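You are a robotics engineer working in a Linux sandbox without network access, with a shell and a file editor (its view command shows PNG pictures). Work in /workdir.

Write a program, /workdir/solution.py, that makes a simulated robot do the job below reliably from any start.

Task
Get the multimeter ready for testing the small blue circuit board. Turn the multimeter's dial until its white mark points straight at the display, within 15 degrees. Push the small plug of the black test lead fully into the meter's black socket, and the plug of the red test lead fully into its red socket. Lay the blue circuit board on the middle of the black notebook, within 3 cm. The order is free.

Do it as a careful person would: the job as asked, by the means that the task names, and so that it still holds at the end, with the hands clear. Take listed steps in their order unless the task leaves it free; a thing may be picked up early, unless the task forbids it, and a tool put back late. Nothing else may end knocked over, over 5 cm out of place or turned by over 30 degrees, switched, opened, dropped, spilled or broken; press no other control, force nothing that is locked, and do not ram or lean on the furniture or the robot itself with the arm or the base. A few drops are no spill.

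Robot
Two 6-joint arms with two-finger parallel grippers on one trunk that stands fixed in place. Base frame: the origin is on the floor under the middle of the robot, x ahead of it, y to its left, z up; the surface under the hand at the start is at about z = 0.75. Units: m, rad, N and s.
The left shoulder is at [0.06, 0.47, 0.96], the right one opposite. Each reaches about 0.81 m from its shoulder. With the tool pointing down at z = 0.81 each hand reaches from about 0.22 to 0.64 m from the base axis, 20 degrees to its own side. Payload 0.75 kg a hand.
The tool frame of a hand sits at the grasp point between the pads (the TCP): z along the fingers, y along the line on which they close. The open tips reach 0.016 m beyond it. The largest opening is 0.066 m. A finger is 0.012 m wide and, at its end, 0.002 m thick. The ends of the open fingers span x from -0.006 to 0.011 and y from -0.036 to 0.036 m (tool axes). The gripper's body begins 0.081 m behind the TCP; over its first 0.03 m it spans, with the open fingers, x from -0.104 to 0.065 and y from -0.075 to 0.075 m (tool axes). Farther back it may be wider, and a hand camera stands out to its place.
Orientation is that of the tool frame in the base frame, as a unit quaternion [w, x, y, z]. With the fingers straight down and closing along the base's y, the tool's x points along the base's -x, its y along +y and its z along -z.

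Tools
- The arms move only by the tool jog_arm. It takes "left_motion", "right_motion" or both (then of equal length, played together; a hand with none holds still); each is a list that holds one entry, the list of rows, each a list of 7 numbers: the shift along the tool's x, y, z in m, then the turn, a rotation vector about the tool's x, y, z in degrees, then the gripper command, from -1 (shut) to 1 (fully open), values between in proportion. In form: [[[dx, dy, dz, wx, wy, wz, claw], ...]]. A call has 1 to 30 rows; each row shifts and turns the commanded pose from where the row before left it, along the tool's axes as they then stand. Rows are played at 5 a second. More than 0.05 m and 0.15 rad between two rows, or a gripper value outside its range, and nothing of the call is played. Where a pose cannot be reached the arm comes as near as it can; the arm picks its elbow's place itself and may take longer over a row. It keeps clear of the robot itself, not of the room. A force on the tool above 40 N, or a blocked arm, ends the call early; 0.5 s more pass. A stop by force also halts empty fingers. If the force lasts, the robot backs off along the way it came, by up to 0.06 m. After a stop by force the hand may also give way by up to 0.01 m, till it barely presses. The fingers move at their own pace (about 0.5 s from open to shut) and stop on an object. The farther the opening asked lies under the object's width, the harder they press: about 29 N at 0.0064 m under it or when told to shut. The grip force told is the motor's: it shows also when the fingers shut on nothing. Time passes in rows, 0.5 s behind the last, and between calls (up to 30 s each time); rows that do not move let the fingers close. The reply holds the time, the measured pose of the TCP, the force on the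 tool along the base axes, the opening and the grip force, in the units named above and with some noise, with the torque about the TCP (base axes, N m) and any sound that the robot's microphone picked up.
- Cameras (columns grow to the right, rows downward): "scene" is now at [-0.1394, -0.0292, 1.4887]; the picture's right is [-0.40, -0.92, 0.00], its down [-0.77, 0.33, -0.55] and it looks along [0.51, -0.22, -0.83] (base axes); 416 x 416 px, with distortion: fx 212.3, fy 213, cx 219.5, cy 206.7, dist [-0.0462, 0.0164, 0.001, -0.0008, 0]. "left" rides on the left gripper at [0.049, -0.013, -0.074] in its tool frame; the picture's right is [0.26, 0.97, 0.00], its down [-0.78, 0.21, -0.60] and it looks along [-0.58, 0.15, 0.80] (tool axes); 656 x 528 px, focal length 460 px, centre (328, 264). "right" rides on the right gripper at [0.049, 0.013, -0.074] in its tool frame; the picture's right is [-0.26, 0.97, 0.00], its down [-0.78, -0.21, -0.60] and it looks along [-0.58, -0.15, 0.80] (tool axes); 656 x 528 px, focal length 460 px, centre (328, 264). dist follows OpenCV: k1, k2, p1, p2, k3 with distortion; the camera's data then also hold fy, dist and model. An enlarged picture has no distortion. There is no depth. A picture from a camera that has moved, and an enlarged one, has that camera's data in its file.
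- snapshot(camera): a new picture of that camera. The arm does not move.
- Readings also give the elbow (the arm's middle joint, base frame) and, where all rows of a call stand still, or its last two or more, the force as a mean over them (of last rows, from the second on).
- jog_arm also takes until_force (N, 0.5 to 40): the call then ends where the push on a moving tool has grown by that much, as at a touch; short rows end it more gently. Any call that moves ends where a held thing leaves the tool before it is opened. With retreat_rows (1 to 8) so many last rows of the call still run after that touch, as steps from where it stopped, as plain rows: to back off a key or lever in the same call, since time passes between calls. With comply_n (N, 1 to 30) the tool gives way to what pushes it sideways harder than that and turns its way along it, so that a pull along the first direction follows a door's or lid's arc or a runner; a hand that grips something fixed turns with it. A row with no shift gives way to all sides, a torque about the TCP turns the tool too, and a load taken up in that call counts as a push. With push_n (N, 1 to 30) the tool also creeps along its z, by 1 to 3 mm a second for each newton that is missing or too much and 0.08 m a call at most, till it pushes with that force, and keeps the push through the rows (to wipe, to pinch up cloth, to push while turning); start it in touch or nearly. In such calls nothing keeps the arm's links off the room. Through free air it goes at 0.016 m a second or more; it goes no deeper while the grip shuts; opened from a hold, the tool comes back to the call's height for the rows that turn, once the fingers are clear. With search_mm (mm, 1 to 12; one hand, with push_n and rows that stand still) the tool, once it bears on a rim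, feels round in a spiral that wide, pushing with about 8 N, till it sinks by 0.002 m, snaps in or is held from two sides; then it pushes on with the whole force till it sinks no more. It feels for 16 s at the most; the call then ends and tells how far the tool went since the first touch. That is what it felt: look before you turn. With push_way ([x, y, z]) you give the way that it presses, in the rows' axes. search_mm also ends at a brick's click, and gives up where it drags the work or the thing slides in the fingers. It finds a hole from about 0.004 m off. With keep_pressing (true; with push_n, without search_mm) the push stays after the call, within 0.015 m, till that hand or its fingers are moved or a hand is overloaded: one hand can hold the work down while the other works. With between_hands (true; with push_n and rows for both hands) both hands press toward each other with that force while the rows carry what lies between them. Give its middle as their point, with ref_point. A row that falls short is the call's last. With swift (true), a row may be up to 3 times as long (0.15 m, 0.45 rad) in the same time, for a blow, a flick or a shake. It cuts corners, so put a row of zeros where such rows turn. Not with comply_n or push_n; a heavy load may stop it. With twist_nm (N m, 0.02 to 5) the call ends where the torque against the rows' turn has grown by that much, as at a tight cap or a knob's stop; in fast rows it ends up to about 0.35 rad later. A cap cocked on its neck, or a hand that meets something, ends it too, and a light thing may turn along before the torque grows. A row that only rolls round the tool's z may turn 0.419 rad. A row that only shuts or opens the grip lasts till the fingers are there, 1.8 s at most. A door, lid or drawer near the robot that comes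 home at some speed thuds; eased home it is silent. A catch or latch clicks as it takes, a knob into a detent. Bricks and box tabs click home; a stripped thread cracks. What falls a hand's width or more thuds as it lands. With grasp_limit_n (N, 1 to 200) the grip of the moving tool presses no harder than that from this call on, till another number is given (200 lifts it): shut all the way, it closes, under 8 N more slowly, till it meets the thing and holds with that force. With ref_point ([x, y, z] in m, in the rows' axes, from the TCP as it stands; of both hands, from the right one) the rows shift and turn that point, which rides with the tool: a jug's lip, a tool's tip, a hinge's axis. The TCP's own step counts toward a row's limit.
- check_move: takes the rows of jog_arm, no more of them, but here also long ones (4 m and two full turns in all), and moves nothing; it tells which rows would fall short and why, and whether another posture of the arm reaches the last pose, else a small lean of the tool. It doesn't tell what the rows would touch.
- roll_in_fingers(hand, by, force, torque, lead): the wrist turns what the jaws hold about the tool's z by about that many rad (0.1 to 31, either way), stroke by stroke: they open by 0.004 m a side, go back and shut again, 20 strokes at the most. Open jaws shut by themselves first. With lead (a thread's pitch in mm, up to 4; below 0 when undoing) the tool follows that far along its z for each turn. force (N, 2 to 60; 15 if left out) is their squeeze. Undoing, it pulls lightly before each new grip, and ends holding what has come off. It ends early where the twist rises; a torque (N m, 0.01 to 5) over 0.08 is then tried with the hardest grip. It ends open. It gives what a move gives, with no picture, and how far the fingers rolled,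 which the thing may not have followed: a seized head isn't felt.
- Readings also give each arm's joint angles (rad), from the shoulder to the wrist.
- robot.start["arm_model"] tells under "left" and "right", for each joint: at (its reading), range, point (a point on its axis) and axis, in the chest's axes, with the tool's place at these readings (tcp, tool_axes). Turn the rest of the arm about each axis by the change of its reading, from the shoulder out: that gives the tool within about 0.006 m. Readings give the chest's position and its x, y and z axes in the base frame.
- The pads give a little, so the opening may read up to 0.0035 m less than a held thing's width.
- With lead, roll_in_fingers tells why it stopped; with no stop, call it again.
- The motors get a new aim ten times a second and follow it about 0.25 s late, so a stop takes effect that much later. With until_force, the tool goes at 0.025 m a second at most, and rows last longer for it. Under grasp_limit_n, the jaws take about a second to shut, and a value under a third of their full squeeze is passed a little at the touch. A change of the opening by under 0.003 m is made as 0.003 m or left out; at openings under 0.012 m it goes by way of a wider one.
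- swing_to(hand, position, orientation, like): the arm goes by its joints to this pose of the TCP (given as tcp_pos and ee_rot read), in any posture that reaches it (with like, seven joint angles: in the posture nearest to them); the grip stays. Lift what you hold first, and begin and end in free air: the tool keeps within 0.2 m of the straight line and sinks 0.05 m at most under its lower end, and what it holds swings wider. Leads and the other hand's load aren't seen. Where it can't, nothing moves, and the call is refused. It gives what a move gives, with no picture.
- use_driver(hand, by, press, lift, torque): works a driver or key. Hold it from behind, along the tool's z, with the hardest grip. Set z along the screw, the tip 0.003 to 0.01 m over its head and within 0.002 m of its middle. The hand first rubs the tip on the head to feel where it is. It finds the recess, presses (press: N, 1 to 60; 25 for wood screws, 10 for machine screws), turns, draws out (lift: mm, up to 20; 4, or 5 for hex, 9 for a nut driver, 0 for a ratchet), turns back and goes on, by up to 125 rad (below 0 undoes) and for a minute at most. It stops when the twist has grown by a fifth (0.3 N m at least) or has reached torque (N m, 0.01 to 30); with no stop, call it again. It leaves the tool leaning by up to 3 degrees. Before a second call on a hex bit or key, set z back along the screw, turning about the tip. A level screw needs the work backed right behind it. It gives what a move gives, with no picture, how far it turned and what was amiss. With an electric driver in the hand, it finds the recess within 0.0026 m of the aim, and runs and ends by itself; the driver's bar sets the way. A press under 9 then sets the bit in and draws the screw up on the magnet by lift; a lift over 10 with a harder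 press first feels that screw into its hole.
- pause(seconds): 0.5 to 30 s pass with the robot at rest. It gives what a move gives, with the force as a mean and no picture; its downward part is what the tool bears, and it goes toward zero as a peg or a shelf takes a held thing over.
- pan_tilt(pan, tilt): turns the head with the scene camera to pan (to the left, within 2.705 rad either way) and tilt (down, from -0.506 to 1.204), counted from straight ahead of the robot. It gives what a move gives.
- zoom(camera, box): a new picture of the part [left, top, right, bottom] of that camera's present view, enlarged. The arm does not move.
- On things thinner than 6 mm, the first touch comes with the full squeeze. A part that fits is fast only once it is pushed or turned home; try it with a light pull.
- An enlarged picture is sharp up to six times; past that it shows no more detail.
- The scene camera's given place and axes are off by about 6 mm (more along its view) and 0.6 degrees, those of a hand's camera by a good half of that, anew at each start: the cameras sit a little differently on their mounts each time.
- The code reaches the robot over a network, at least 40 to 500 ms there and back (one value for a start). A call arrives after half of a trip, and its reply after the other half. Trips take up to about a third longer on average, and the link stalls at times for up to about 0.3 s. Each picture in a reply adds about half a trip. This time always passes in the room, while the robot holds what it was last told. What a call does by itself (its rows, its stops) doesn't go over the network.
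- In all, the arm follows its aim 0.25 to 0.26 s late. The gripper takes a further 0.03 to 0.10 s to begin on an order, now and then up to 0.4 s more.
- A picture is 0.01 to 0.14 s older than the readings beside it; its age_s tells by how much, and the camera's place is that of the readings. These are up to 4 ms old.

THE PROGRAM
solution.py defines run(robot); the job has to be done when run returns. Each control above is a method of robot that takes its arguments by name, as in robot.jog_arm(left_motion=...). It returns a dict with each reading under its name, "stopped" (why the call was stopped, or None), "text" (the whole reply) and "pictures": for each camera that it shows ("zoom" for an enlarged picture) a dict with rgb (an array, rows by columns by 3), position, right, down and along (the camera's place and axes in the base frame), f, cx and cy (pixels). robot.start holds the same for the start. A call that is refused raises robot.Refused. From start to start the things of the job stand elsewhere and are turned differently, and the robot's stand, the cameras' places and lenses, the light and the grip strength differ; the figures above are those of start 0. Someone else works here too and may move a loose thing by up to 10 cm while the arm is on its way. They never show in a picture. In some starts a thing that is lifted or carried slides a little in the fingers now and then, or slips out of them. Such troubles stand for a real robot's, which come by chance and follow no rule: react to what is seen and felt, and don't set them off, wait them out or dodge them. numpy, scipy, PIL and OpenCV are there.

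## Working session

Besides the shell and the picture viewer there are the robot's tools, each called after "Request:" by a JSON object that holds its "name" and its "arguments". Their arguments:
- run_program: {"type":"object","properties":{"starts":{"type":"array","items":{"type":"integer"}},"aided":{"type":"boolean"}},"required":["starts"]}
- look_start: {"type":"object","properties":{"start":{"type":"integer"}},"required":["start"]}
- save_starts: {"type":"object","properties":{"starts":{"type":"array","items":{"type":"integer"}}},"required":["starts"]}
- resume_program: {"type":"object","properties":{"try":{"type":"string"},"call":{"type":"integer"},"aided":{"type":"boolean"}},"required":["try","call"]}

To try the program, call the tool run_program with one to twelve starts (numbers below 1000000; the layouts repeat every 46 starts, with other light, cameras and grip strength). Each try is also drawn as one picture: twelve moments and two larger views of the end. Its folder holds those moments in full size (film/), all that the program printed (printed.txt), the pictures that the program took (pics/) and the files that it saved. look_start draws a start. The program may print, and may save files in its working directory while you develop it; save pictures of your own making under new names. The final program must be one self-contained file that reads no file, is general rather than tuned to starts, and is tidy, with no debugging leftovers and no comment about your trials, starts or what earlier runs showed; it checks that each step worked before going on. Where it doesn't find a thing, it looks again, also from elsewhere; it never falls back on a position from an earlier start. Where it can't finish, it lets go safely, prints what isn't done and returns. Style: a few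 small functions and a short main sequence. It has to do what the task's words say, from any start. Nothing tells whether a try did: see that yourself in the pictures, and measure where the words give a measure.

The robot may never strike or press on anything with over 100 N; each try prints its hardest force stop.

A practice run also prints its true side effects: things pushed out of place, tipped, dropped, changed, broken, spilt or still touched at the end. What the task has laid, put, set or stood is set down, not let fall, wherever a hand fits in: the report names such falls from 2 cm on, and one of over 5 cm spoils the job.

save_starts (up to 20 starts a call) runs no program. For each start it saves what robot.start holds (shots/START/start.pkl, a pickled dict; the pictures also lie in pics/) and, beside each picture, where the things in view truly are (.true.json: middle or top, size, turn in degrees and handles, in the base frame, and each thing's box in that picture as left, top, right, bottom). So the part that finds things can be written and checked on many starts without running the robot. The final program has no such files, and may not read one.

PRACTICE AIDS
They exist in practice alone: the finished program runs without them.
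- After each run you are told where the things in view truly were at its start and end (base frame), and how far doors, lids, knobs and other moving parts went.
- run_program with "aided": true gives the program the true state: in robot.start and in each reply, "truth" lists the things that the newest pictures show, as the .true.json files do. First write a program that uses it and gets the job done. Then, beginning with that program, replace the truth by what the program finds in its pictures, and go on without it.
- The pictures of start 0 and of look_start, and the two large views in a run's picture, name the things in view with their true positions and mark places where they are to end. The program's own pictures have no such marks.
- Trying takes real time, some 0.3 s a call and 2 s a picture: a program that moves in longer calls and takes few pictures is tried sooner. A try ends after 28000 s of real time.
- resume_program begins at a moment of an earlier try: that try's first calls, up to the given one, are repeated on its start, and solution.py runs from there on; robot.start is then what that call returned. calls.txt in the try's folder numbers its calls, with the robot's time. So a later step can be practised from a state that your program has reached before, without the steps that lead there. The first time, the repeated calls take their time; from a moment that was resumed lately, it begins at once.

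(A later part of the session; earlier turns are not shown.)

```bash
cd /workdir; wc -l dev/*.py; cat mk.sh; cat dev/geo.py dev/arm.py
```

```text
   308 dev/arm.py
    93 dev/arm0.py
   163 dev/arm1.py
   199 dev/arm2.py
    34 dev/base.py
   178 dev/bench.py
   128 dev/board.py
    16 dev/dbg.py
    42 dev/dial.py
    22 dev/e10.py
    15 dev/e11.py
    43 dev/e12.py
    16 dev/e13.py
     6 dev/e14.py
     9 dev/e15.py
    15 dev/e16.py
    17 dev/e17.py
    25 dev/e18.py
    30 dev/e19.py
    28 dev/e2.py
    24 dev/e3.py
    32 dev/e4.py
    83 dev/e5.py
    31 dev/e6.py
    25 dev/e7.py
    15 dev/e8.py
    23 dev/e9.py
   129 dev/geo.py
    82 dev/held.py
    23 dev/kin.py
   275 dev/lead.py
    40 dev/main.py
   146 dev/meter.py
    20 dev/off.py
    59 dev/plug.py
    46 dev/plug0.py
    97 dev/shape.py
    34 dev/xlib.py
  2571 total
#!/bin/bash
cd /workdir/dev; cat geo.py dbg.py meter.py shape.py plug.py held.py arm.py bench.py dial.py board.py lead.py "$@" > ../solution.py; python3 -m py_compile ../solution.py
from contextlib import suppress
from itertools import product

import cv2
import numpy as np
from scipy.ndimage import gaussian_filter1d
from scipy.optimize import least_squares
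from scipy.spatial.transform import Rotation

MM = 0.001
DESK = 0.75
UP = np.array([0.0, 0.0, 1.0])
PLATE_EDGE, PLATE_TOP = 0.18, 0.83


class Trouble(Exception):
    """A step went wrong and may be tried again."""


def cheapest(options, lack):
    """Of tuples that begin with a cost, the rest of the cheapest."""
    options = sorted(options, key=lambda option: option[0])
    if not options:
        raise Trouble(lack)
    return options[0][1:]


def frame(origin=(0, 0, 0), axes=np.eye(3)):
    pose = np.eye(4)
    pose[:3, :3], pose[:3, 3] = axes, origin
    return pose


def turn(axis, degrees):
    return frame(axes=Rotation.from_euler(axis, degrees, degrees=True).as_matrix())


def level(origin, yaw=0.0):
    return frame(origin) @ turn("z", yaw)


def heading(pose):
    return np.degrees(np.arctan2(pose[1, 0], pose[0, 0]))


def inverse(pose):
    return np.linalg.inv(pose)


def apply(pose, points):
    return np.asarray(points, float) @ pose[:3, :3].T + pose[:3, 3]


def nudged(pose, step):
    """The pose shifted by step[:3] and turned by step[3:], in its own axes."""
    return pose @ frame(step[:3], Rotation.from_rotvec(step[3:]).as_matrix())


def step_to(pose, goal):
    change = inverse(pose) @ goal
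    return np.r_[change[:3, 3], Rotation.from_matrix(change[:3, :3]).as_rotvec()]


def wrap(degrees):
    return (degrees + 180) % 360 - 180


def norm(vector):
    return np.linalg.norm(vector, axis=-1)


def grid(*spans):
    return np.reshape(np.meshgrid(*[np.linspace(*span) for span in spans]), (len(spans), -1)).T


def raised(pose, height):
    return frame(height * UP) @ pose


def backed(pose, distance):
    return pose @ frame(-distance * UP)


def downward(yaw, tilt=0.0):
    """Tool axes with the fingers down, the camera facing along yaw, the tips tilted forward."""
    return turn("z", yaw) @ turn("y", 180 - tilt)


class View:
    """A picture with its camera."""

    def __init__(self, picture, shift=0.0):
        axes = np.column_stack([picture["right"], picture["down"], picture["along"]])
        self.pose = frame(picture["position"] + shift, Rotation.from_matrix(axes).as_matrix())
        self.rgb = np.asarray(picture["rgb"], np.float32)
        self.f, self.centre = picture["f"], np.array([picture["cx"], picture["cy"]])
        self.size = np.array(self.rgb.shape[1::-1])

    def project(self, points):
        local = apply(inverse(self.pose), points)
        return self.centre + self.f * local[..., :2] / np.maximum(local[..., 2:], MM)

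    def on_plane(self, pixels, plane):
        """Where the rays through these pixels meet a frame's plane z = 0, in that frame."""
        camera = inverse(plane) @ self.pose
        flat = (np.asarray(pixels) - self.centre) / self.f
        rays = np.concatenate([flat, np.ones_like(flat[..., :1])], -1) @ camera[:3, :3].T
        return camera[:3, 3] - rays * camera[2, 3] / rays[..., 2:]

    def plan(self, plane, half, pitch, hiders=()):
        """The plane z = 0 of a frame as seen from straight above, and where it is in view."""
        xs, ys = (np.arange(-round(h / pitch), round(h / pitch) + 1) * pitch for h in half)
        points = apply(plane, np.dstack([*np.meshgrid(xs, -ys), np.zeros((len(ys), len(xs)))]))
        pixels = self.project(points).astype(np.float32)
        blur = 0.4 * self.f * pitch / norm(plane[:3, 3] - self.pose[:3, 3])
        source = cv2.GaussianBlur(self.rgb, (0, 0), max(blur, 0.3))
        image = cv2.remap(source, pixels, None, cv2.INTER_LINEAR, borderMode=cv2.BORDER_REPLICATE)
        free = np.ones(self.size[::-1], np.uint8)
        for part in hiders:
            cv2.fillConvexPoly(free, cv2.convexHull(np.int32(self.project(part))), 0)
        rays = self.pose[:3, 3] - points
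        past_plate = points[..., 0] + rays[..., 0] * (PLATE_TOP - points[..., 2]) / rays[..., 2] > PLATE_EDGE
        return image, (cv2.remap(free, pixels, None, cv2.INTER_NEAREST) > 0) & past_plate


def plan_point(image, pixels, pitch):
    """Plan pixels (column, row) as points of the plan's frame."""
    flat = (np.asarray(pixels, float) - (np.array(image.shape[1::-1]) - 1) / 2) * [pitch, -pitch]
    return np.concatenate([flat, np.zeros_like(flat[..., :1])], -1)


JOINTS = [0, 1, 3, 4, 5, 6]
OPENING = 66 * MM
REACH = 0.59
TIP = np.array([2.8, 0.0, 16.0]) * MM
WRIST = np.array([0.0, 0.0, -0.2])
WIGGLE = np.array([0, 0, 0, 0, 0, 0.025])
FRICTION = np.array([2, 19.5, 4.5, 0, 0, 0]) * 0.001
STIFFNESS = np.array([43, 265, 227, 10, 37, 10.4])
HAND = np.vstack([grid((-0.104, 0.065, 9), (-0.075, 0.075, 8), (-0.081, -0.16, 3)),
                  grid((0.03, 0.07, 3), (-0.03, 0.03, 3), (-0.058, 0, 1))])


def gap(points, blocks):
    """How near points come to any of the blocks (pose, half sizes); below zero inside one."""
    beyond = np.array([abs(apply(inverse(block), points)) - half for block, half in blocks])
    return np.min(norm(np.maximum(beyond, 0)) + np.minimum(beyond.max(-1), 0))


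class Arm:
    """One arm. `aim` holds its commanded joint angles, `q` the measured ones; with `offsets`
    added these give `pose`, where the tool truly is."""

    def __init__(self, robot, name):
        self.robot, self.name = robot, name
        model = robot.start["arm_model"][name]
        chest = frame(robot.start["chest position"], np.transpose(robot.start["chest axes"]))
        self.zero = np.array(model["at"])[JOINTS]
        self.limits = np.array(model["range"])[JOINTS]
        self.points = apply(chest, np.array(model["point"])[JOINTS])
        axes = np.array(model["axis"])[JOINTS] @ chest[:3, :3].T
        self.axes = axes / norm(axes)[:, None]
        self.tool = chest @ frame(model["tcp"], Rotation.from_matrix(np.transpose(model["tool_axes"])).as_matrix())
        self.shoulder, self.sense = self.points[1], np.sign(self.axes[0, 2])
        self.offsets, self.mount, self.calibrated = np.zeros(6), np.zeros(3), False
        self.sag = np.array([0, -11, 2, 0, -4, -5]) * 0.001
        self.claw, self.gripped_at, self.snapped = 1.0, None, False
        self.read(robot.start)
        self.aim = self.q
        self.lens = View(robot.start["pictures"][name])
        self.lens.pose = inverse(self.forward(self.q)[0]) @ self.lens.pose

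    def read(self, reply):
        w, x, y, z = reply[self.name + "_ee_rot"]
        self.q = np.array(reply[self.name + "_joint angles"])[JOINTS]
        self.refine(frame(reply[self.name + "_tcp_pos"], Rotation.from_quat([x, y, z, w]).as_matrix()))
        self.width = reply[self.name + "_width"]
        self.snapped |= "snap" in reply.get("text", "")
        self.reply = reply
        trace("HEARD", [l for l in reply.get("text", "").split("\n") if "heard" in l]) if "heard" in reply.get("text", "") else 0
        self.force = np.array(reply[self.name + "_ft_force"])  # dbg

    def refine(self, told):
        """Brings the measured joint angles into line with a reading of the tool's pose."""
        pose, jacobian = self.forward(self.q)
        weights = np.array([4, 4, 4, 0.7, 0.7, 0.7]) * 3
        system = np.vstack([jacobian * weights[:, None], np.eye(6)])
        self.q = self.q + np.linalg.lstsq(system, np.r_[step_to(pose, told) * weights, np.zeros(6)], rcond=None)[0]

    def forward(self, q):
        """The tool's pose at these joint angles, and the Jacobian in the tool's axes."""
        pose, axes, points = np.eye(4), [], []
        for axis, point, angle in zip(self.axes, self.points, q - self.zero):
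            axes.append(pose[:3, :3] @ axis)
            points.append(apply(pose, point))
            rotation = cv2.Rodrigues(axis * angle)[0]
            pose = pose @ frame(point - rotation @ point, rotation)
        pose = pose @ self.tool
        shifts = np.cross(axes, pose[:3, 3] - points)
        return pose, np.hstack([shifts @ pose[:3, :3], np.array(axes) @ pose[:3, :3]]).T

    def pose_at(self, q):
        return self.forward(q + self.offsets)[0]

    @property
    def pose(self):
        return self.pose_at(self.q)

    @property
    def fingers(self):
        return [apply(self.pose, part) for part in finger_parts(self.width)]

    def bearing(self, point):
        out = point - self.shoulder
        return np.degrees(np.arctan2(out[1], out[0]))

    def slack(self, pose):
        """How much farther out the wrist could be."""
        return REACH - norm(apply(pose, WRIST) - self.shoulder)

    def strain(self, pose):
        """A cost for working with a stretched arm."""
        return max(1 - self.slack(pose) / 0.08, 0) ** 2

    def joints_for(self, goal, near=None):
        """Elbow-up joint readings for a pose, or None where it is out of reach."""
        if self.slack(goal) < -6 * MM:
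            return None
        bearing = self.bearing(apply(goal, WRIST))
        q = np.radians([bearing * self.sense, 30, 70, 0, 75, wrap(bearing + 180 - heading(goal)) * self.sense])
        q = q if near is None else near + self.offsets
        for _ in range(30):
            pose, jacobian = self.forward(q)
            miss = step_to(pose, goal)
            if norm(miss) < 1e-5:
                q = q - self.offsets
                inside = (q > self.limits[:, 0] + 0.03) & (q < self.limits[:, 1] - 0.03)
                return q if inside.all() and q[4] > 0.25 else None
            q = q + np.clip(np.linalg.solve(jacobian, miss), -0.3, 0.3)
        return None

    def reaches(self, pose, blocks, room=0.012):
        return self.slack(pose) > 0 and self.clearance(pose, blocks) > room and self.joints_for(pose) is not None

    def clearance(self, pose, blocks):
        """How near the hand's body and the forearm come to a block."""
        spread = grid((-0.04, 0.04, 2), (-0.04, 0.04, 2), (-0.04, 0, 1))
        forearm = np.linspace(apply(pose, WRIST), self.shoulder + 0.15 * UP, 12)[:, None] + spread
        return gap(np.vstack([apply(pose, HAND), *forearm]), blocks)

    def play(self, aims):
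        """Sends joint angles as rows of steps, and tells whether all were played."""
        rows = []
        for aim in aims:
            step = step_to(self.forward(self.aim)[0], self.forward(aim)[0])
            for part in np.linspace(self.aim, aim, int(max(norm(step[:3]) / 0.04, norm(step[3:]) / 0.135)) + 2)[1:]:
                step = step_to(self.forward(self.aim)[0], self.forward(part)[0])
                rows.append([*step[:3].tolist(), *np.degrees(step[3:]).tolist(), float(self.claw)])
                self.aim = part
        for first in range(0, len(rows), 30):
            self.read(self.robot.jog_arm(**{self.name + "_motion": [rows[first:first + 30]]}))
            note("jog", arm=self.name, aim=self.aim, q=self.q, force=self.force, torque=self.reply[self.name + "_ft_torque"], sag=self.sag.copy(), J=self.forward(self.q), line=len(LOG))
            if self.reply["stopped"]:
                trace("STOP", self.name, self.force, round(self.slack(self.pose), 3), self.reply["stopped"])
                self.aim = self.q
                return False
        return True

    def move(self, aims):
        """A stop is trouble, except near the end with a stretched arm, whose friction reads as a force."""
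        if not self.play(aims):
            short = norm(self.pose[:3, 3] - self.pose_at(aims[-1])[:3, 3])
            if "force" not in self.reply["stopped"] or self.slack(self.pose) > 0.07 or short > 0.03:
                raise Trouble(f"the {self.name} arm was stopped: {self.reply['stopped']}")

    def solve(self, goal, near=None):
        q = self.joints_for(goal, near)
        if q is None:
            raise Trouble(f"a place is out of the {self.name} arm's reach")
        return q

    def between(self, start, end):
        """Joint angles from one set to another, with the tool on a straight line where it can be."""
        places = np.linspace(self.pose_at(start)[:3, 3], self.pose_at(end)[:3, 3], 11)
        path = np.linspace(start, end, 11)
        straight = [self.joints_for(frame(place, self.pose_at(q)[:3, :3]), q) for q, place in zip(path, places)]
        return list(path if any(q is None for q in straight) else straight)[1:]

    def lifted(self, q, height):
        """Joint angles with the tool raised to a height: straight up, or else by the shoulder alone."""
        pose = self.pose_at(q)
        rise = max(height - pose[2, 3], 0)
        straight = self.joints_for(raised(pose, rise), q)
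        return q - np.eye(6)[1] * rise / norm((pose[:3, 3] - self.shoulder)[:2]) if straight is None else straight

    def follow(self, path, pace=1.0):
        """Runs along a path through free air and comes to rest."""
        path = np.vstack([self.aim, path + self.sag])
        poses = [self.forward(q)[0] for q in path]
        steps = np.array([step_to(a, b) for a, b in zip(poses, poses[1:])])
        lengths = np.max([norm(steps[:, :3]) / 0.035, norm(steps[:, 3:]) / 0.13,
                          abs(np.diff(path, axis=0)[:, :3]).max(1) / 0.07], 0)
        stations = np.r_[0, np.cumsum(lengths)] / pace
        rows = np.linspace(0, stations[-1], int(stations[-1]) + 2)[1:]
        self.move([*np.column_stack([np.interp(rows, stations, angles) for angles in path.T]), *[path[-1]] * 3])
        self.aim = self.q + self.sag + np.clip(self.aim - self.q - self.sag, -FRICTION - 0.008, FRICTION + 0.008)
        self.sag[3:] = (self.aim - self.q)[3:]

    def travel(self, goal, blocks, pace=1.0):
        """Goes to a pose by the lowest way that keeps the hand and what it holds off the blocks."""
        end, below = self.solve(goal), np.vstack([finger_edges(self.width), TIP + [0, 0, 0.01]])
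        for height in DESK + np.array([0.06, 0.09, 0.13, 0.2]):
            up, over = self.lifted(self.q, height), self.lifted(end, height)
            across = self.between(up, over)
            poses = [self.pose_at(q) for q in across[:-1]]
            if min(min(self.clearance(pose, blocks), gap(apply(pose, below), blocks)) for pose in poses) > 12 * MM:
                break
        trace("  travel", self.name, round(height, 2), show(goal))
        self.follow(self.between(self.q, up) + across + self.between(over, end), pace)

    def rise(self, height):
        self.follow(self.between(self.q, self.lifted(self.q, self.pose[2, 3] + height + 8 * MM)), 0.4)

    def turn_joints(self, change):
        """A short exact move, in which each sticky joint's command leads it by its friction. The last
        rows roll the tool to and fro, as the motors take no notice of a very small step."""
        before, jacobian = self.q, self.forward(self.q)[1]
        lead = self.aim - self.q
        edge = self.sag + FRICTION * np.sign(change)
        start = self.q + np.where((abs(lead - edge) > FRICTION / 3) & (change != 0), edge, lead)
        aims = np.linspace(start, start + change, int(norm(jacobian[:3] @ change) / 0.008) + 2)
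        self.move([*aims, aims[-1] + WIGGLE, aims[-1]])
        moved = (self.q - before) * np.sign(change) > 0.002
        self.sag += 0.5 * moved * np.clip(self.aim - self.q - edge, -0.005, 0.005)
        self.sag[3:] = (self.aim - self.q)[3:]

    def glide(self, goal):
        self.turn_joints(self.solve(goal, self.q) - self.q)
        trace("   glide", np.round((apply(self.pose, TIP) - apply(goal, TIP)) * 1e3, 1), np.round((self.aim - self.q) * 1e3, 1))

    def nudge(self, point, target):
        """Brings a point of the tool to a target near by, with the shoulder and the smooth wrist joints."""
        miss = target - apply(self.pose, point)
        joints = [1, 3, 4] if abs(miss[2]) > 0.7 * MM else [3, 4]
        rates = np.array([apply(self.pose_at(self.q + 0.001 * np.eye(6)[k]), point) - apply(self.pose, point) for k in joints])
        self.turn_joints(np.linalg.lstsq(rates.T / 0.001, miss, rcond=None)[0] @ np.eye(6)[joints])
        trace("   nudge", np.round(miss * 1e3, 1), np.round((apply(self.pose, point) - target) * 1e3, 1), np.round((self.aim - self.q) * 1e3, 1))

    def settle(self, goal, tolerance=MM, point=TIP):
        if norm(step_to(self.pose, goal) / [0.008, 0.008, 0.008, 0.04, 0.04, 0.04]) > 1:
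            self.glide(goal)
        for _ in range(4):
            if norm((apply(self.pose, point) - apply(goal, point)) * [1, 1, 0.5]) < tolerance:
                break
            self.nudge(point, apply(goal, point))

    def press(self, point, force, aims):
        """Plays joint angles with so much added that a point of the tool pushes with a force."""
        pose, jacobian = self.forward(self.q)
        force = force @ pose[:3, :3]
        return self.play(aims + np.r_[force, np.cross(point, force)] @ jacobian / STIFFNESS)

    def relax(self):
        self.play([self.q + self.sag] * 2)

    def grip(self, width):
        self.claw = np.clip(2 * width / OPENING - 1, -1, 1)
        self.gripped_at, self.snapped = self.pose, False
        self.play([self.aim] * 3)

    def expect(self, least, most, thing):
        """Makes sure that the shut fingers hold something of a thing's width."""
        if not least < self.width < most:
            self.play([self.aim] * 5)
        if not least < self.width < most:
            raise Trouble(f"{thing} is not in the fingers")

    def release(self, width):
        """Opens to a width, draws the fingers up and clear, and opens them fully."""
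        self.grip(width)
        with suppress(Trouble):
            self.glide(backed(self.pose, 0.014))
        self.rise(0.016)
        self.grip(OPENING)

    def look(self, point=None, zoom=1.0):
        """A picture from the hand's camera, whole or enlarged round a point."""
        if point is None:
            picture = spy(self.robot.snapshot(camera=self.name))["pictures"][self.name]
        else:
            half = self.lens.size / zoom / 2
            middle = self.lens.project(apply(inverse(self.pose), point) - self.mount)
            middle = np.clip(middle, half, self.lens.size - half)
            corners = np.int32([*(middle - half), *(middle + half)]).tolist()
            picture = spy(self.robot.zoom(camera=self.name, box=corners))["pictures"]["zoom"]
        view = View(picture)
        self.refine(view.pose @ inverse(self.lens.pose))
        view.pose = self.pose @ frame(self.mount) @ self.lens.pose
        return view

    def viewpoints(self, target, blocks, distance, slant=28):
        """Reachable poses that show a target beside the fingertips, the steepest first."""
        ray = turn("y", -slant)[:3, 2]
        found = []
        for lean, spin in product((-20, -5, 10, 25), (0, 55, -55, 110, -110)):
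            axes = frame(target) @ downward(self.bearing(target), lean) @ turn("z", spin)
            for stretch in (1, 1.3, 1.6):
                pose = axes @ frame(-self.lens.pose[:3, 3] - ray * distance * stretch)
                if gap(apply(pose, np.vstack(finger_parts(OPENING))), blocks) > 0.03 and self.reaches(pose, blocks, 0.03):
                    found.append((axes[2, :3] @ ray + 0.001 * abs(spin) + self.strain(pose) / 5 + (stretch - 1) / 5, pose))
                    break
        return [pose for flatness, pose in sorted(found, key=lambda entry: entry[0]) if flatness < -0.4]

    def fit_mount(self, views):
        """Finds the camera's shift on its mount from the open fingertips in several pictures."""
        bright = np.log(np.max([view.rgb.mean(-1) for view in views], 0) + 25)
        tips = [np.vstack([part[:4], (part[:4] + part[4:]) / 2]) for part in finger_parts(OPENING)]
        roots = [np.vstack([0.55 * part[:4] + 0.45 * part[4:], part[4:]]) for part in finger_parts(OPENING)]
        fits = [fit_outline(self.lens, -bright, frame(start), tips, [0.01] * 3 + [0.001] * 3,
                            np.array([6, 4, 2, 1, 1]) * MM, roots)
                for start in np.array([[0, 0, 0], [0, -4, 0], [0, 4, 0], [-4, 0, 0], [4, 0, 0]]) * MM]
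        self.mount = -max(fits, key=lambda fit: fit[1])[0][:3, 3]
        trace("mount", self.name, np.round(self.mount * 1e3, 1), np.round([f[1] for f in fits], 2))

    def fit_offsets(self, sights, meter):
        """Fits the joints' offsets so that all sights (q, meter from the camera's mount) show one
        level meter near the given one. Gives that meter."""
        def misses(x):
            pose = meter @ level([*x[6:8], 0], np.degrees(x[8]))
            steps = [step_to(pose, self.forward(q + x[:6])[0] @ frame(self.mount) @ seen) for q, seen in sights]
            prior = x / [0.03, 0.01, 0.015, 0.05, 0.05, 0.05, 0.008, 0.008, 1]
            return np.r_[np.ravel(np.divide(steps, [0.7 * MM] * 3 + [0.006] * 3)), prior]

        fit = least_squares(misses, np.r_[self.offsets, np.zeros(3)], loss="soft_l1", f_scale=2, x_scale=0.01)
        trace("offsets", np.round(fit.x * 1e3, 1), np.round(abs(fit.fun[:-9]).reshape(-1, 6).max(1), 1))
        self.offsets = fit.x[:6]
        return meter @ level([*fit.x[6:8], 0], np.degrees(fit.x[8])), abs(fit.fun).max()
```

```bash
cd /workdir; cat dev/bench.py dev/dial.py dev/board.py
```

```text
def overhead(robot):
    """The desk from the head's camera, stitched into one view from straight above."""
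    robot.pan_tilt(pan=0.0, tilt=0.98)
    whole = View(robot.snapshot(camera="scene")["pictures"]["scene"])
    plane, half = frame([0.5, 0, DESK]), (0.4, 0.6)
    mosaic = whole.plan(plane, half, MM)[0]
    for x, y, angle in [(0.58, -0.05, 0.27), (0.33, 0.14, 0.21), (0.33, -0.14, 0.21)]:
        middle = whole.project([x, y, DESK])
        corners = np.int32([*(middle - angle * whole.f), *(middle + angle * whole.f)]).tolist()
        image, seen = View(robot.zoom(camera="scene", box=corners)["pictures"]["zoom"]).plan(plane, half, MM)
        mosaic[seen] = image[seen]
    x, y, z = apply(inverse(plane), whole.pose[:3, 3]) / MM
    return View(dict(rgb=mosaic, position=whole.pose[:3, 3], right=[1, 0, 0], down=[0, -1, 0], along=[0, 0, -1],
                     f=z, cx=half[0] / MM + x, cy=half[1] / MM - y))


def tall_things(view):
    """Blocks round the dark things on the desk that are too wide to be the notebook."""
    plane, pitch = frame([0.57, 0, DESK]), 5 * MM
    image, _ = view.plan(plane, (0.32, 0.58), pitch)
    disc = cv2.getStructuringElement(cv2.MORPH_ELLIPSE, (37, 37))
    dark = cv2.morphologyEx(np.uint8(shade_of(image, "black") > 0.5), cv2.MORPH_OPEN, disc)
    blocks = []
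    for left, top, width, height, _ in cv2.connectedComponentsWithStats(dark)[2][1:]:
        middle = apply(plane, plan_point(image, (left + width / 2, top + height / 2), pitch))
        blocks.append((frame(middle), np.array([width * pitch / 2, height * pitch / 2, 0.4])))
    return blocks


class Bench:
    """The two arms and what is known of the desk."""

    def __init__(self, robot):
        self.robot = robot
        self.arms = [Arm(robot, "left"), Arm(robot, "right")]
        self.pattern = Face()
        self.desk, self.meter, self.tall, self.seated, self.tries = None, None, [], {}, 0
        self.in_doubt, self.dial_set, self.last_seen = True, False, {}

    @property
    def blocks(self):
        blocks = [(frame([0, 0, DESK - 1]), np.array([2, 2, 1.01])),
                  (frame([PLATE_EDGE - 0.5, 0, DESK]), np.array([0.5, 0.7, PLATE_TOP - DESK]))]
        if self.meter is not None:
            blocks += [(self.meter @ frame([0, 4 * MM, -0.05]), np.array([0.034, 0.063, 0.05])),
                       (self.meter @ frame([0, -0.015, 0]), np.array([0.016, 0.035, 0.012]))]
            blocks += [(self.meter @ place @ frame([7 * MM, 0, 0]), np.array([12, 5, 15]) * MM)
                       for place in self.seated.values()]
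        return blocks + self.tall

    def park(self, arm):
        side = np.sign(arm.shoulder[1])
        home = frame([0.25, 0.32 * side, 1.0]) @ downward(-45 * side)
        if norm(arm.pose[:3, 3] - home[:3, 3]) > 0.03:
            arm.travel(home, self.blocks)

    def let_go(self):
        """Sets down what a hand holds where it was taken, and lifts the hands clear."""
        for arm in self.arms:
            with suppress(Trouble):
                holds = arm.claw == -1 and arm.width > 3 * MM and not arm.snapped
                if holds and norm(arm.pose[:3, 3] - arm.gripped_at[:3, 3]) > 8 * MM:
                    arm.travel(raised(arm.gripped_at, 0.015), self.blocks, 0.7)
                    arm.glide(arm.gripped_at)
            with suppress(Trouble):
                if arm.claw < 1:
                    arm.release(arm.width + 0.01)
        self.in_doubt = True

    def survey(self):
        """Takes both arms out of the way and looks at the desk from above."""
        for arm in self.arms:
            self.park(arm)
        self.desk = overhead(self.robot)
        self.tall = tall_things(self.desk)
        keep("survey", self.desk)
        return self.desk

    def views(self):
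        """Pictures of the desk with what hides it: from the head, then from the hands along the near edge."""
        yield self.survey(), ()
        for y in (0.04, 0.13, 0.22, 0.31, -0.04, -0.13, -0.22, -0.31):
            with suppress(Trouble):
                arm = self.face(np.array([0.23, y, DESK]), 0.24, 18)
                yield arm.look(), arm.fingers

    def find_meter(self):
        for view, _ in self.views():
            score, meter = spot_meter(view, frame([0.4, 0, FACE_Z]), 0.22, range(0, 360, 5))
            trace("meter", round(score, 2), show(meter), [(np.round(b[:2, 3] - h[:2], 2), np.round(b[:2, 3] + h[:2], 2)) for b, h in self.tall])
            if score > 0.32:
                self.meter, self.in_doubt = meter, False
                return
        raise Trouble("the multimeter was not found")

    def sight(self, view):
        """The meter's pose in a hand's view, or None."""
        pose, agree = self.pattern.track(view, self.meter)
        if agree < 15:
            likeness = spot_meter(view, self.meter, 0.04, range(-12, 13, 4), (-0.014, 0, 0.014))[1]
            pose, agree = max((pose, agree), self.pattern.track(view, likeness), key=lambda found: found[1])
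        trace("sight", agree, show(pose))
        keep("sight", view, T=pose, n=agree)
        return pose if agree >= 11 else None

    def take(self, arm):
        """Clears the desk for one arm; at its first use, measures its errors on the multimeter."""
        self.park(self.arms[arm is self.arms[0]])
        if arm.calibrated or self.in_doubt:
            return
        arm.grip(OPENING)
        arm.offsets, arm.mount = np.zeros(6), np.zeros(3)
        poses = arm.viewpoints(self.meter[:3, 3], self.blocks, 0.18)
        joints, unlike = np.array([arm.joints_for(pose) for pose in poses]), np.full(len(poses), np.inf)
        anchor, sights, views = level([*self.meter[:2, 3], FACE_Z], heading(self.meter)), [], []
        while len(sights) < 4:
            if len(views) >= min(len(poses), len(sights) + 3):
                raise Trouble("the multimeter is not where it was seen")
            arm.travel(poses[np.argmax(unlike)], self.blocks)
            unlike = np.minimum(unlike, norm((joints - joints[np.argmax(unlike)]) * [1, 1, 1, 1, 1, 0.5]))
            views.append(arm.look())
            seen = self.sight(views[-1])
            if seen is not None:
                sights.append((arm.q, inverse(arm.pose) @ seen))
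                self.meter = arm.fit_offsets(sights, anchor)[0]
        arm.fit_mount(views)
        self.meter, worst = arm.fit_offsets(sights, anchor)
        if worst > 10:
            raise Trouble("the sights of the multimeter do not agree")
        arm.calibrated = True

    def face(self, point, distance, slant=28, arms=None, choice=0):
        """Brings the nearer hand's camera over a point, on each try from elsewhere, and gives that arm."""
        for arm in arms or sorted(self.arms, key=lambda arm: norm(arm.shoulder - point)):
            if arm.viewpoints(point, self.blocks, distance, slant):
                self.take(arm)
                for pose in (arm.viewpoints(point, self.blocks, distance, slant)[:5] * 9)[self.tries + choice:]:
                    arm.travel(pose, self.blocks)
                    return arm
        raise Trouble("a place is out of both cameras' reach")

    def see_meter(self, arm, point=None, zoom=1.0):
        """Measures the multimeter anew from where the hand is, and gives the picture."""
        view = arm.look(point, zoom)
        seen = self.sight(view)
        if seen is None:
            raise Trouble("the multimeter is not where it was seen")
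        self.meter = seen
        return view

    def glimpse_meter(self, arm):
        """Corrects the multimeter's pose by what shows of it past the fingers; tells whether enough did."""
        view = arm.look()
        pose, agree = self.pattern.track(view, self.meter, (0.003, 0.003, 0.001, 0.007, 0.007, 0.02))
        trace("glimpse", agree, self.in_sight(arm, arm.pose), np.round(step_to(self.meter, pose) * [1e3, 1e3, 1e3, 57, 57, 57], 1))
        keep("sight", view, T=pose, n=agree, guess=self.meter)
        if agree >= 5:
            self.meter = pose
        return agree >= 5

    def in_sight(self, arm, pose):
        """How many patches of the multimeter the hand's camera would see past shut fingers."""
        pixels = arm.lens.project(apply(inverse(pose) @ self.meter, self.pattern.points))
        aside, down = (pixels - arm.lens.project(TIP)).T
        return np.sum((down < 0.35 * abs(aside) - 25) & (pixels > 12).all(1) & (pixels[:, 0] < arm.lens.size[0] - 12))

    def free_places(self, room):
        """Points of the desk before the robot with so much bare desk round them."""
        plane = frame([0.35, 0, DESK])
        image, seen = self.desk.plan(plane, (0.15, 0.3), 2 * MM)
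        colour = np.log(image + 20) - np.median(np.log(image + 20), (0, 1))
        bare = seen & (colour.mean(-1) > -0.5) & (np.ptp(colour, axis=-1) < 0.25)
        rooms = cv2.distanceTransform(np.uint8(bare), cv2.DIST_L2, 3) * 2 * MM
        places = [apply(plane, plan_point(image, (column, row), 2 * MM))
                  for column, row in product(range(35, 126, 10), range(20, 281, 10)) if rooms[row, column] > room]
        return [place for place in places if gap(place, self.blocks[1:]) > 0.04]


def dial_grips(bench, arm, mark):
    """Costs and poses that hold the dial's bar and can roll it to the display."""
    roll = np.radians(wrap(mark - 90)) * arm.sense
    bar = bench.meter @ level([0, 0, 5 * MM], mark)
    for lean, flip in product(range(0, 30, 4), (0, 180)):
        outward = arm.bearing(bar[:3, 3])
        pose = frame(bar[:3, 3]) @ downward(outward, lean) @ turn("z", outward - heading(bar) + flip)
        pose = pose @ frame([0, 0, -TIP[2]])
        turned = pose @ turn("z", mark - 90)
        if all(arm.reaches(each, bench.blocks) for each in (raised(pose, 0.025), pose, turned)):
            first, last = arm.joints_for(pose)[5], arm.joints_for(turned)[5]
            if abs(last - first - roll) < 0.1:
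                yield lean / 10 + 3 * arm.strain(pose) + abs(first + last) / 20, pose


def turn_dial(bench):
    """True where the dial's mark is seen to point at the display; else turns it there."""
    arm = bench.face(bench.meter[:3, 3], 0.16)
    mark = mark_direction(bench.see_meter(arm), bench.meter)
    if mark is not None:
        bench.dial_set = abs(mark - 90) < 8
    if bench.dial_set:
        return True
    if mark is None:
        raise Trouble("the dial's mark does not show")
    pose, = cheapest(dial_grips(bench, arm, mark), "the dial is out of reach")
    on_meter = inverse(bench.meter) @ pose
    arm.travel(raised(pose, 0.025), bench.blocks)
    bench.see_meter(arm)
    arm.grip(0.022)
    arm.settle(bench.meter @ on_meter)
    arm.grip(0)
    tell(arm, "dial shut")
    if arm.width > 3 * MM:
        roll = np.eye(6)[5] * np.radians(wrap(mark - 90)) * arm.sense
        arm.press(TIP, -12 * UP, arm.aim + np.outer(np.linspace(-0.15, 1.1, 26).clip(0, 1), roll))
        tell(arm, "dial turned")
        arm.relax()
    arm.release(0.022)
    return False


def find_notebook(bench):
    score, notebook = spot_body(bench.desk, "dark", frame([0.55, 0, DESK]), NOTEBOOK, yawed(4, 180), 0.28, 3 * MM)
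    trace("notebook", round(score, 2), show(notebook))
    if score < 0.6:
        raise Trouble("the notebook was not found")
    return notebook


def find_board(bench):
    """The blue board, on the desk or on the notebook, and the middle of the notebook's cover."""
    for view, hiders in bench.views():
        score, board = spot_body(view, "blue", frame([0.42, 0, DESK]), BOARD, yawed(10, 180), 0.3, 1.5 * MM, hiders)
        trace("board", round(score, 2), show(board))
        if score > 0.4:
            notebook = find_notebook(bench)
            if gap(board[:3, 3], [(notebook, NOTEBOOK[0].max(0))]) < 0:
                board[:3, 3] = view.on_plane(view.project(board[:3, 3]), frame(COVER * UP)) + COVER * UP
            return board, np.r_[notebook[:2, 3], COVER]
    raise Trouble("the blue board was not found")


def see_board(arm, guess, reach):
    view = arm.look()
    score, board = spot_body(view, "blue", guess, BOARD, yawed(4, 180), reach, 0.7 * MM, arm.fingers)
    trace("see board", round(score, 2), show(board))
    keep("board", view, P=board, parts="BOARD")
    if score < 0.45:
        raise Trouble("the blue board is not where it was seen")
    return board, view


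def beyond_board(spots):
    return np.max(abs(spots[..., :2]) - BOARD[0].max(0)[:2], -1)


def leads_round(view, board, hiders):
    """Points of the leads on the board and near it, in the board's frame."""
    image, seen = view.plan(raised(board, 2 * MM), (0.045, 0.04), 0.5 * MM, hiders)
    spots = plan_point(image, np.dstack(np.indices(seen.shape)[::-1]), 0.5 * MM)
    dark = seen & (image[..., 1] < 0.45 * np.percentile(image[..., 1], 70)) & (shade_of(image, "blue") < 0.3)
    pieces = cv2.connectedComponents(cv2.erode(np.uint8(dark), np.ones((3, 3))))[1]
    return spots[np.isin(pieces, pieces[(pieces > 0) & (beyond_board(spots) > 5 * MM)])][::3]


def pinch(place, yaw, tilt):
    """The tool's pose with the lowest corner of the fingertips at the height of a place."""
    return frame(place + 5 * MM * np.sin(np.radians(abs(tilt))) * UP) @ downward(yaw, tilt) @ frame(-TIP)


def board_grips(bench, arm, board, leads):
    """Costs, poses and openings for taking the board by two edges, and their room from the leads."""
    for quarter, skew, tilt, along in product(range(4), (0, 18, -18, 33, -33), (15, 0, 28, 38), (0, -0.011, 0.011)):
        side, width = turn("z", 90 * quarter) @ frame([along, 0, 0]) @ turn("z", skew), (0.032, 0.042)[quarter % 2]
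        pose, slant = board @ pinch(side[:3, 3], heading(side), tilt), np.radians(abs(skew))
        opening = width / np.cos(slant) + 0.01 * np.tan(slant) + 0.012
        if opening > OPENING or (skew and along) or gap(apply(pose, finger_edges(opening)), bench.blocks[1:]) < 2 * MM:
            continue
        if arm.reaches(pose, bench.blocks) and arm.reaches(raised(pose, 0.03), bench.blocks):
            room = norm(np.maximum(abs(apply(inverse(side), leads)) - [0, opening / 2, 0], 0)).min(initial=1)
            outward = abs(wrap(heading(board @ side) - arm.bearing(board[:3, 3])))
            cost = 3 * max(1 - room / 0.012, 0) + abs(tilt - 15) / 50 + outward / 400 + 15 * abs(along) + slant
            yield cost + arm.strain(pose), pose, opening, room


def clearings(bench, arm, pose, leads):
    """Costs and poses for setting the board down near by, away from the leads."""
    tip = apply(pose, TIP) * [1, 1, 0] + DESK * UP
    away = (tip - leads.mean(0)) * [1, 1, 0]
    for place in bench.free_places(0.026):
        moved = frame(place - tip) @ pose
        if norm(place - tip) < 0.12 and arm.reaches(moved, bench.blocks):
            yield norm(place - tip - 0.05 * away / norm(away)), moved


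def board_places(bench, arm, target, held):
    """Costs and poses for laying the held board down at a target, or a little short of it."""
    for tilt, aside, short in product(range(12, 41, 4), (0, -25, 25), (0, 8 * MM)):
        place = apply(level(target, arm.bearing(target)), [-short, 0, 0])
        pose = pinch(place, arm.bearing(target) + aside, tilt)
        pose = frame((place - apply(pose, held[:3, 3])) * [1, 1, 0]) @ pose
        if arm.reaches(pose, bench.blocks):
            yield tilt / 60 + arm.strain(pose) + 12 * short, pose


def carry_board(bench, arm, board, pose, opening, place):
    arm.travel(raised(pose, 0.03), bench.blocks)
    pose = frame(see_board(arm, board, 0.008)[0][:3, 3] - board[:3, 3]) @ pose
    arm.grip(opening)
    arm.settle(raised(pose, 0.01), 1.5 * MM)
    arm.glide(raised(pose, -2 * MM))
    arm.grip(0)
    tell(arm, "board shut")
    if arm.width > 25 * MM:
        if norm(step_to(pose, place)[3:]) < 0.01 and gap(np.linspace(pose, place, 6)[:, :3, 3], bench.blocks[1:]) > 0.03:
            arm.glide(raised(pose, 5 * MM))
            arm.glide(raised(place, 8 * MM))
        else:
            arm.rise(0.02)
            arm.travel(arm.pose_at(arm.lifted(arm.solve(place), place[2, 3] + 0.022)), bench.blocks, 0.6)
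        tell(arm, "board over")
        arm.glide(raised(place, -2 * MM))
        tell(arm, "board laid")
        keep("laid", arm.look())
    arm.release(opening)


def lay_board(bench, only_if_free=False):
    """True where the blue board is seen on the notebook's middle, or is left for later as a lead
    lies on it; else lays it there, or first draws it out from the leads."""
    board, middle = find_board(bench)
    if norm((middle - board[:3, 3])[:2]) < 0.02:
        return True
    arm = min(bench.arms, key=lambda arm: max(norm([middle, board[:3, 3]] - arm.shoulder)))
    guess, (board, view) = board, see_board(bench.face(board[:3, 3], 0.17, arms=[arm]), board, 0.025)
    leads = leads_round(view, board, arm.fingers)
    pose, opening, room = cheapest(board_grips(bench, arm, board, leads), "the blue board is out of reach")
    tangled = room < 8 * MM or np.any(beyond_board(leads) < 2 * MM)
    trace("PLAN leads", len(leads), round(room, 3), tangled)
    if tangled and only_if_free:
        return True
    places = list(clearings(bench, arm, pose, apply(board, leads))) if tangled and bench.tries < 3 else []
    target = middle + (board - guess)[:3, 3]
    place, = cheapest(places or board_places(bench, arm, target, inverse(pose) @ board), "the notebook is out of reach")
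    trace("PLAN board", arm.name, round(opening, 3), round(arm.slack(place), 3), show(pose), show(place))
    carry_board(bench, arm, board, pose, opening, place)
    return False
```

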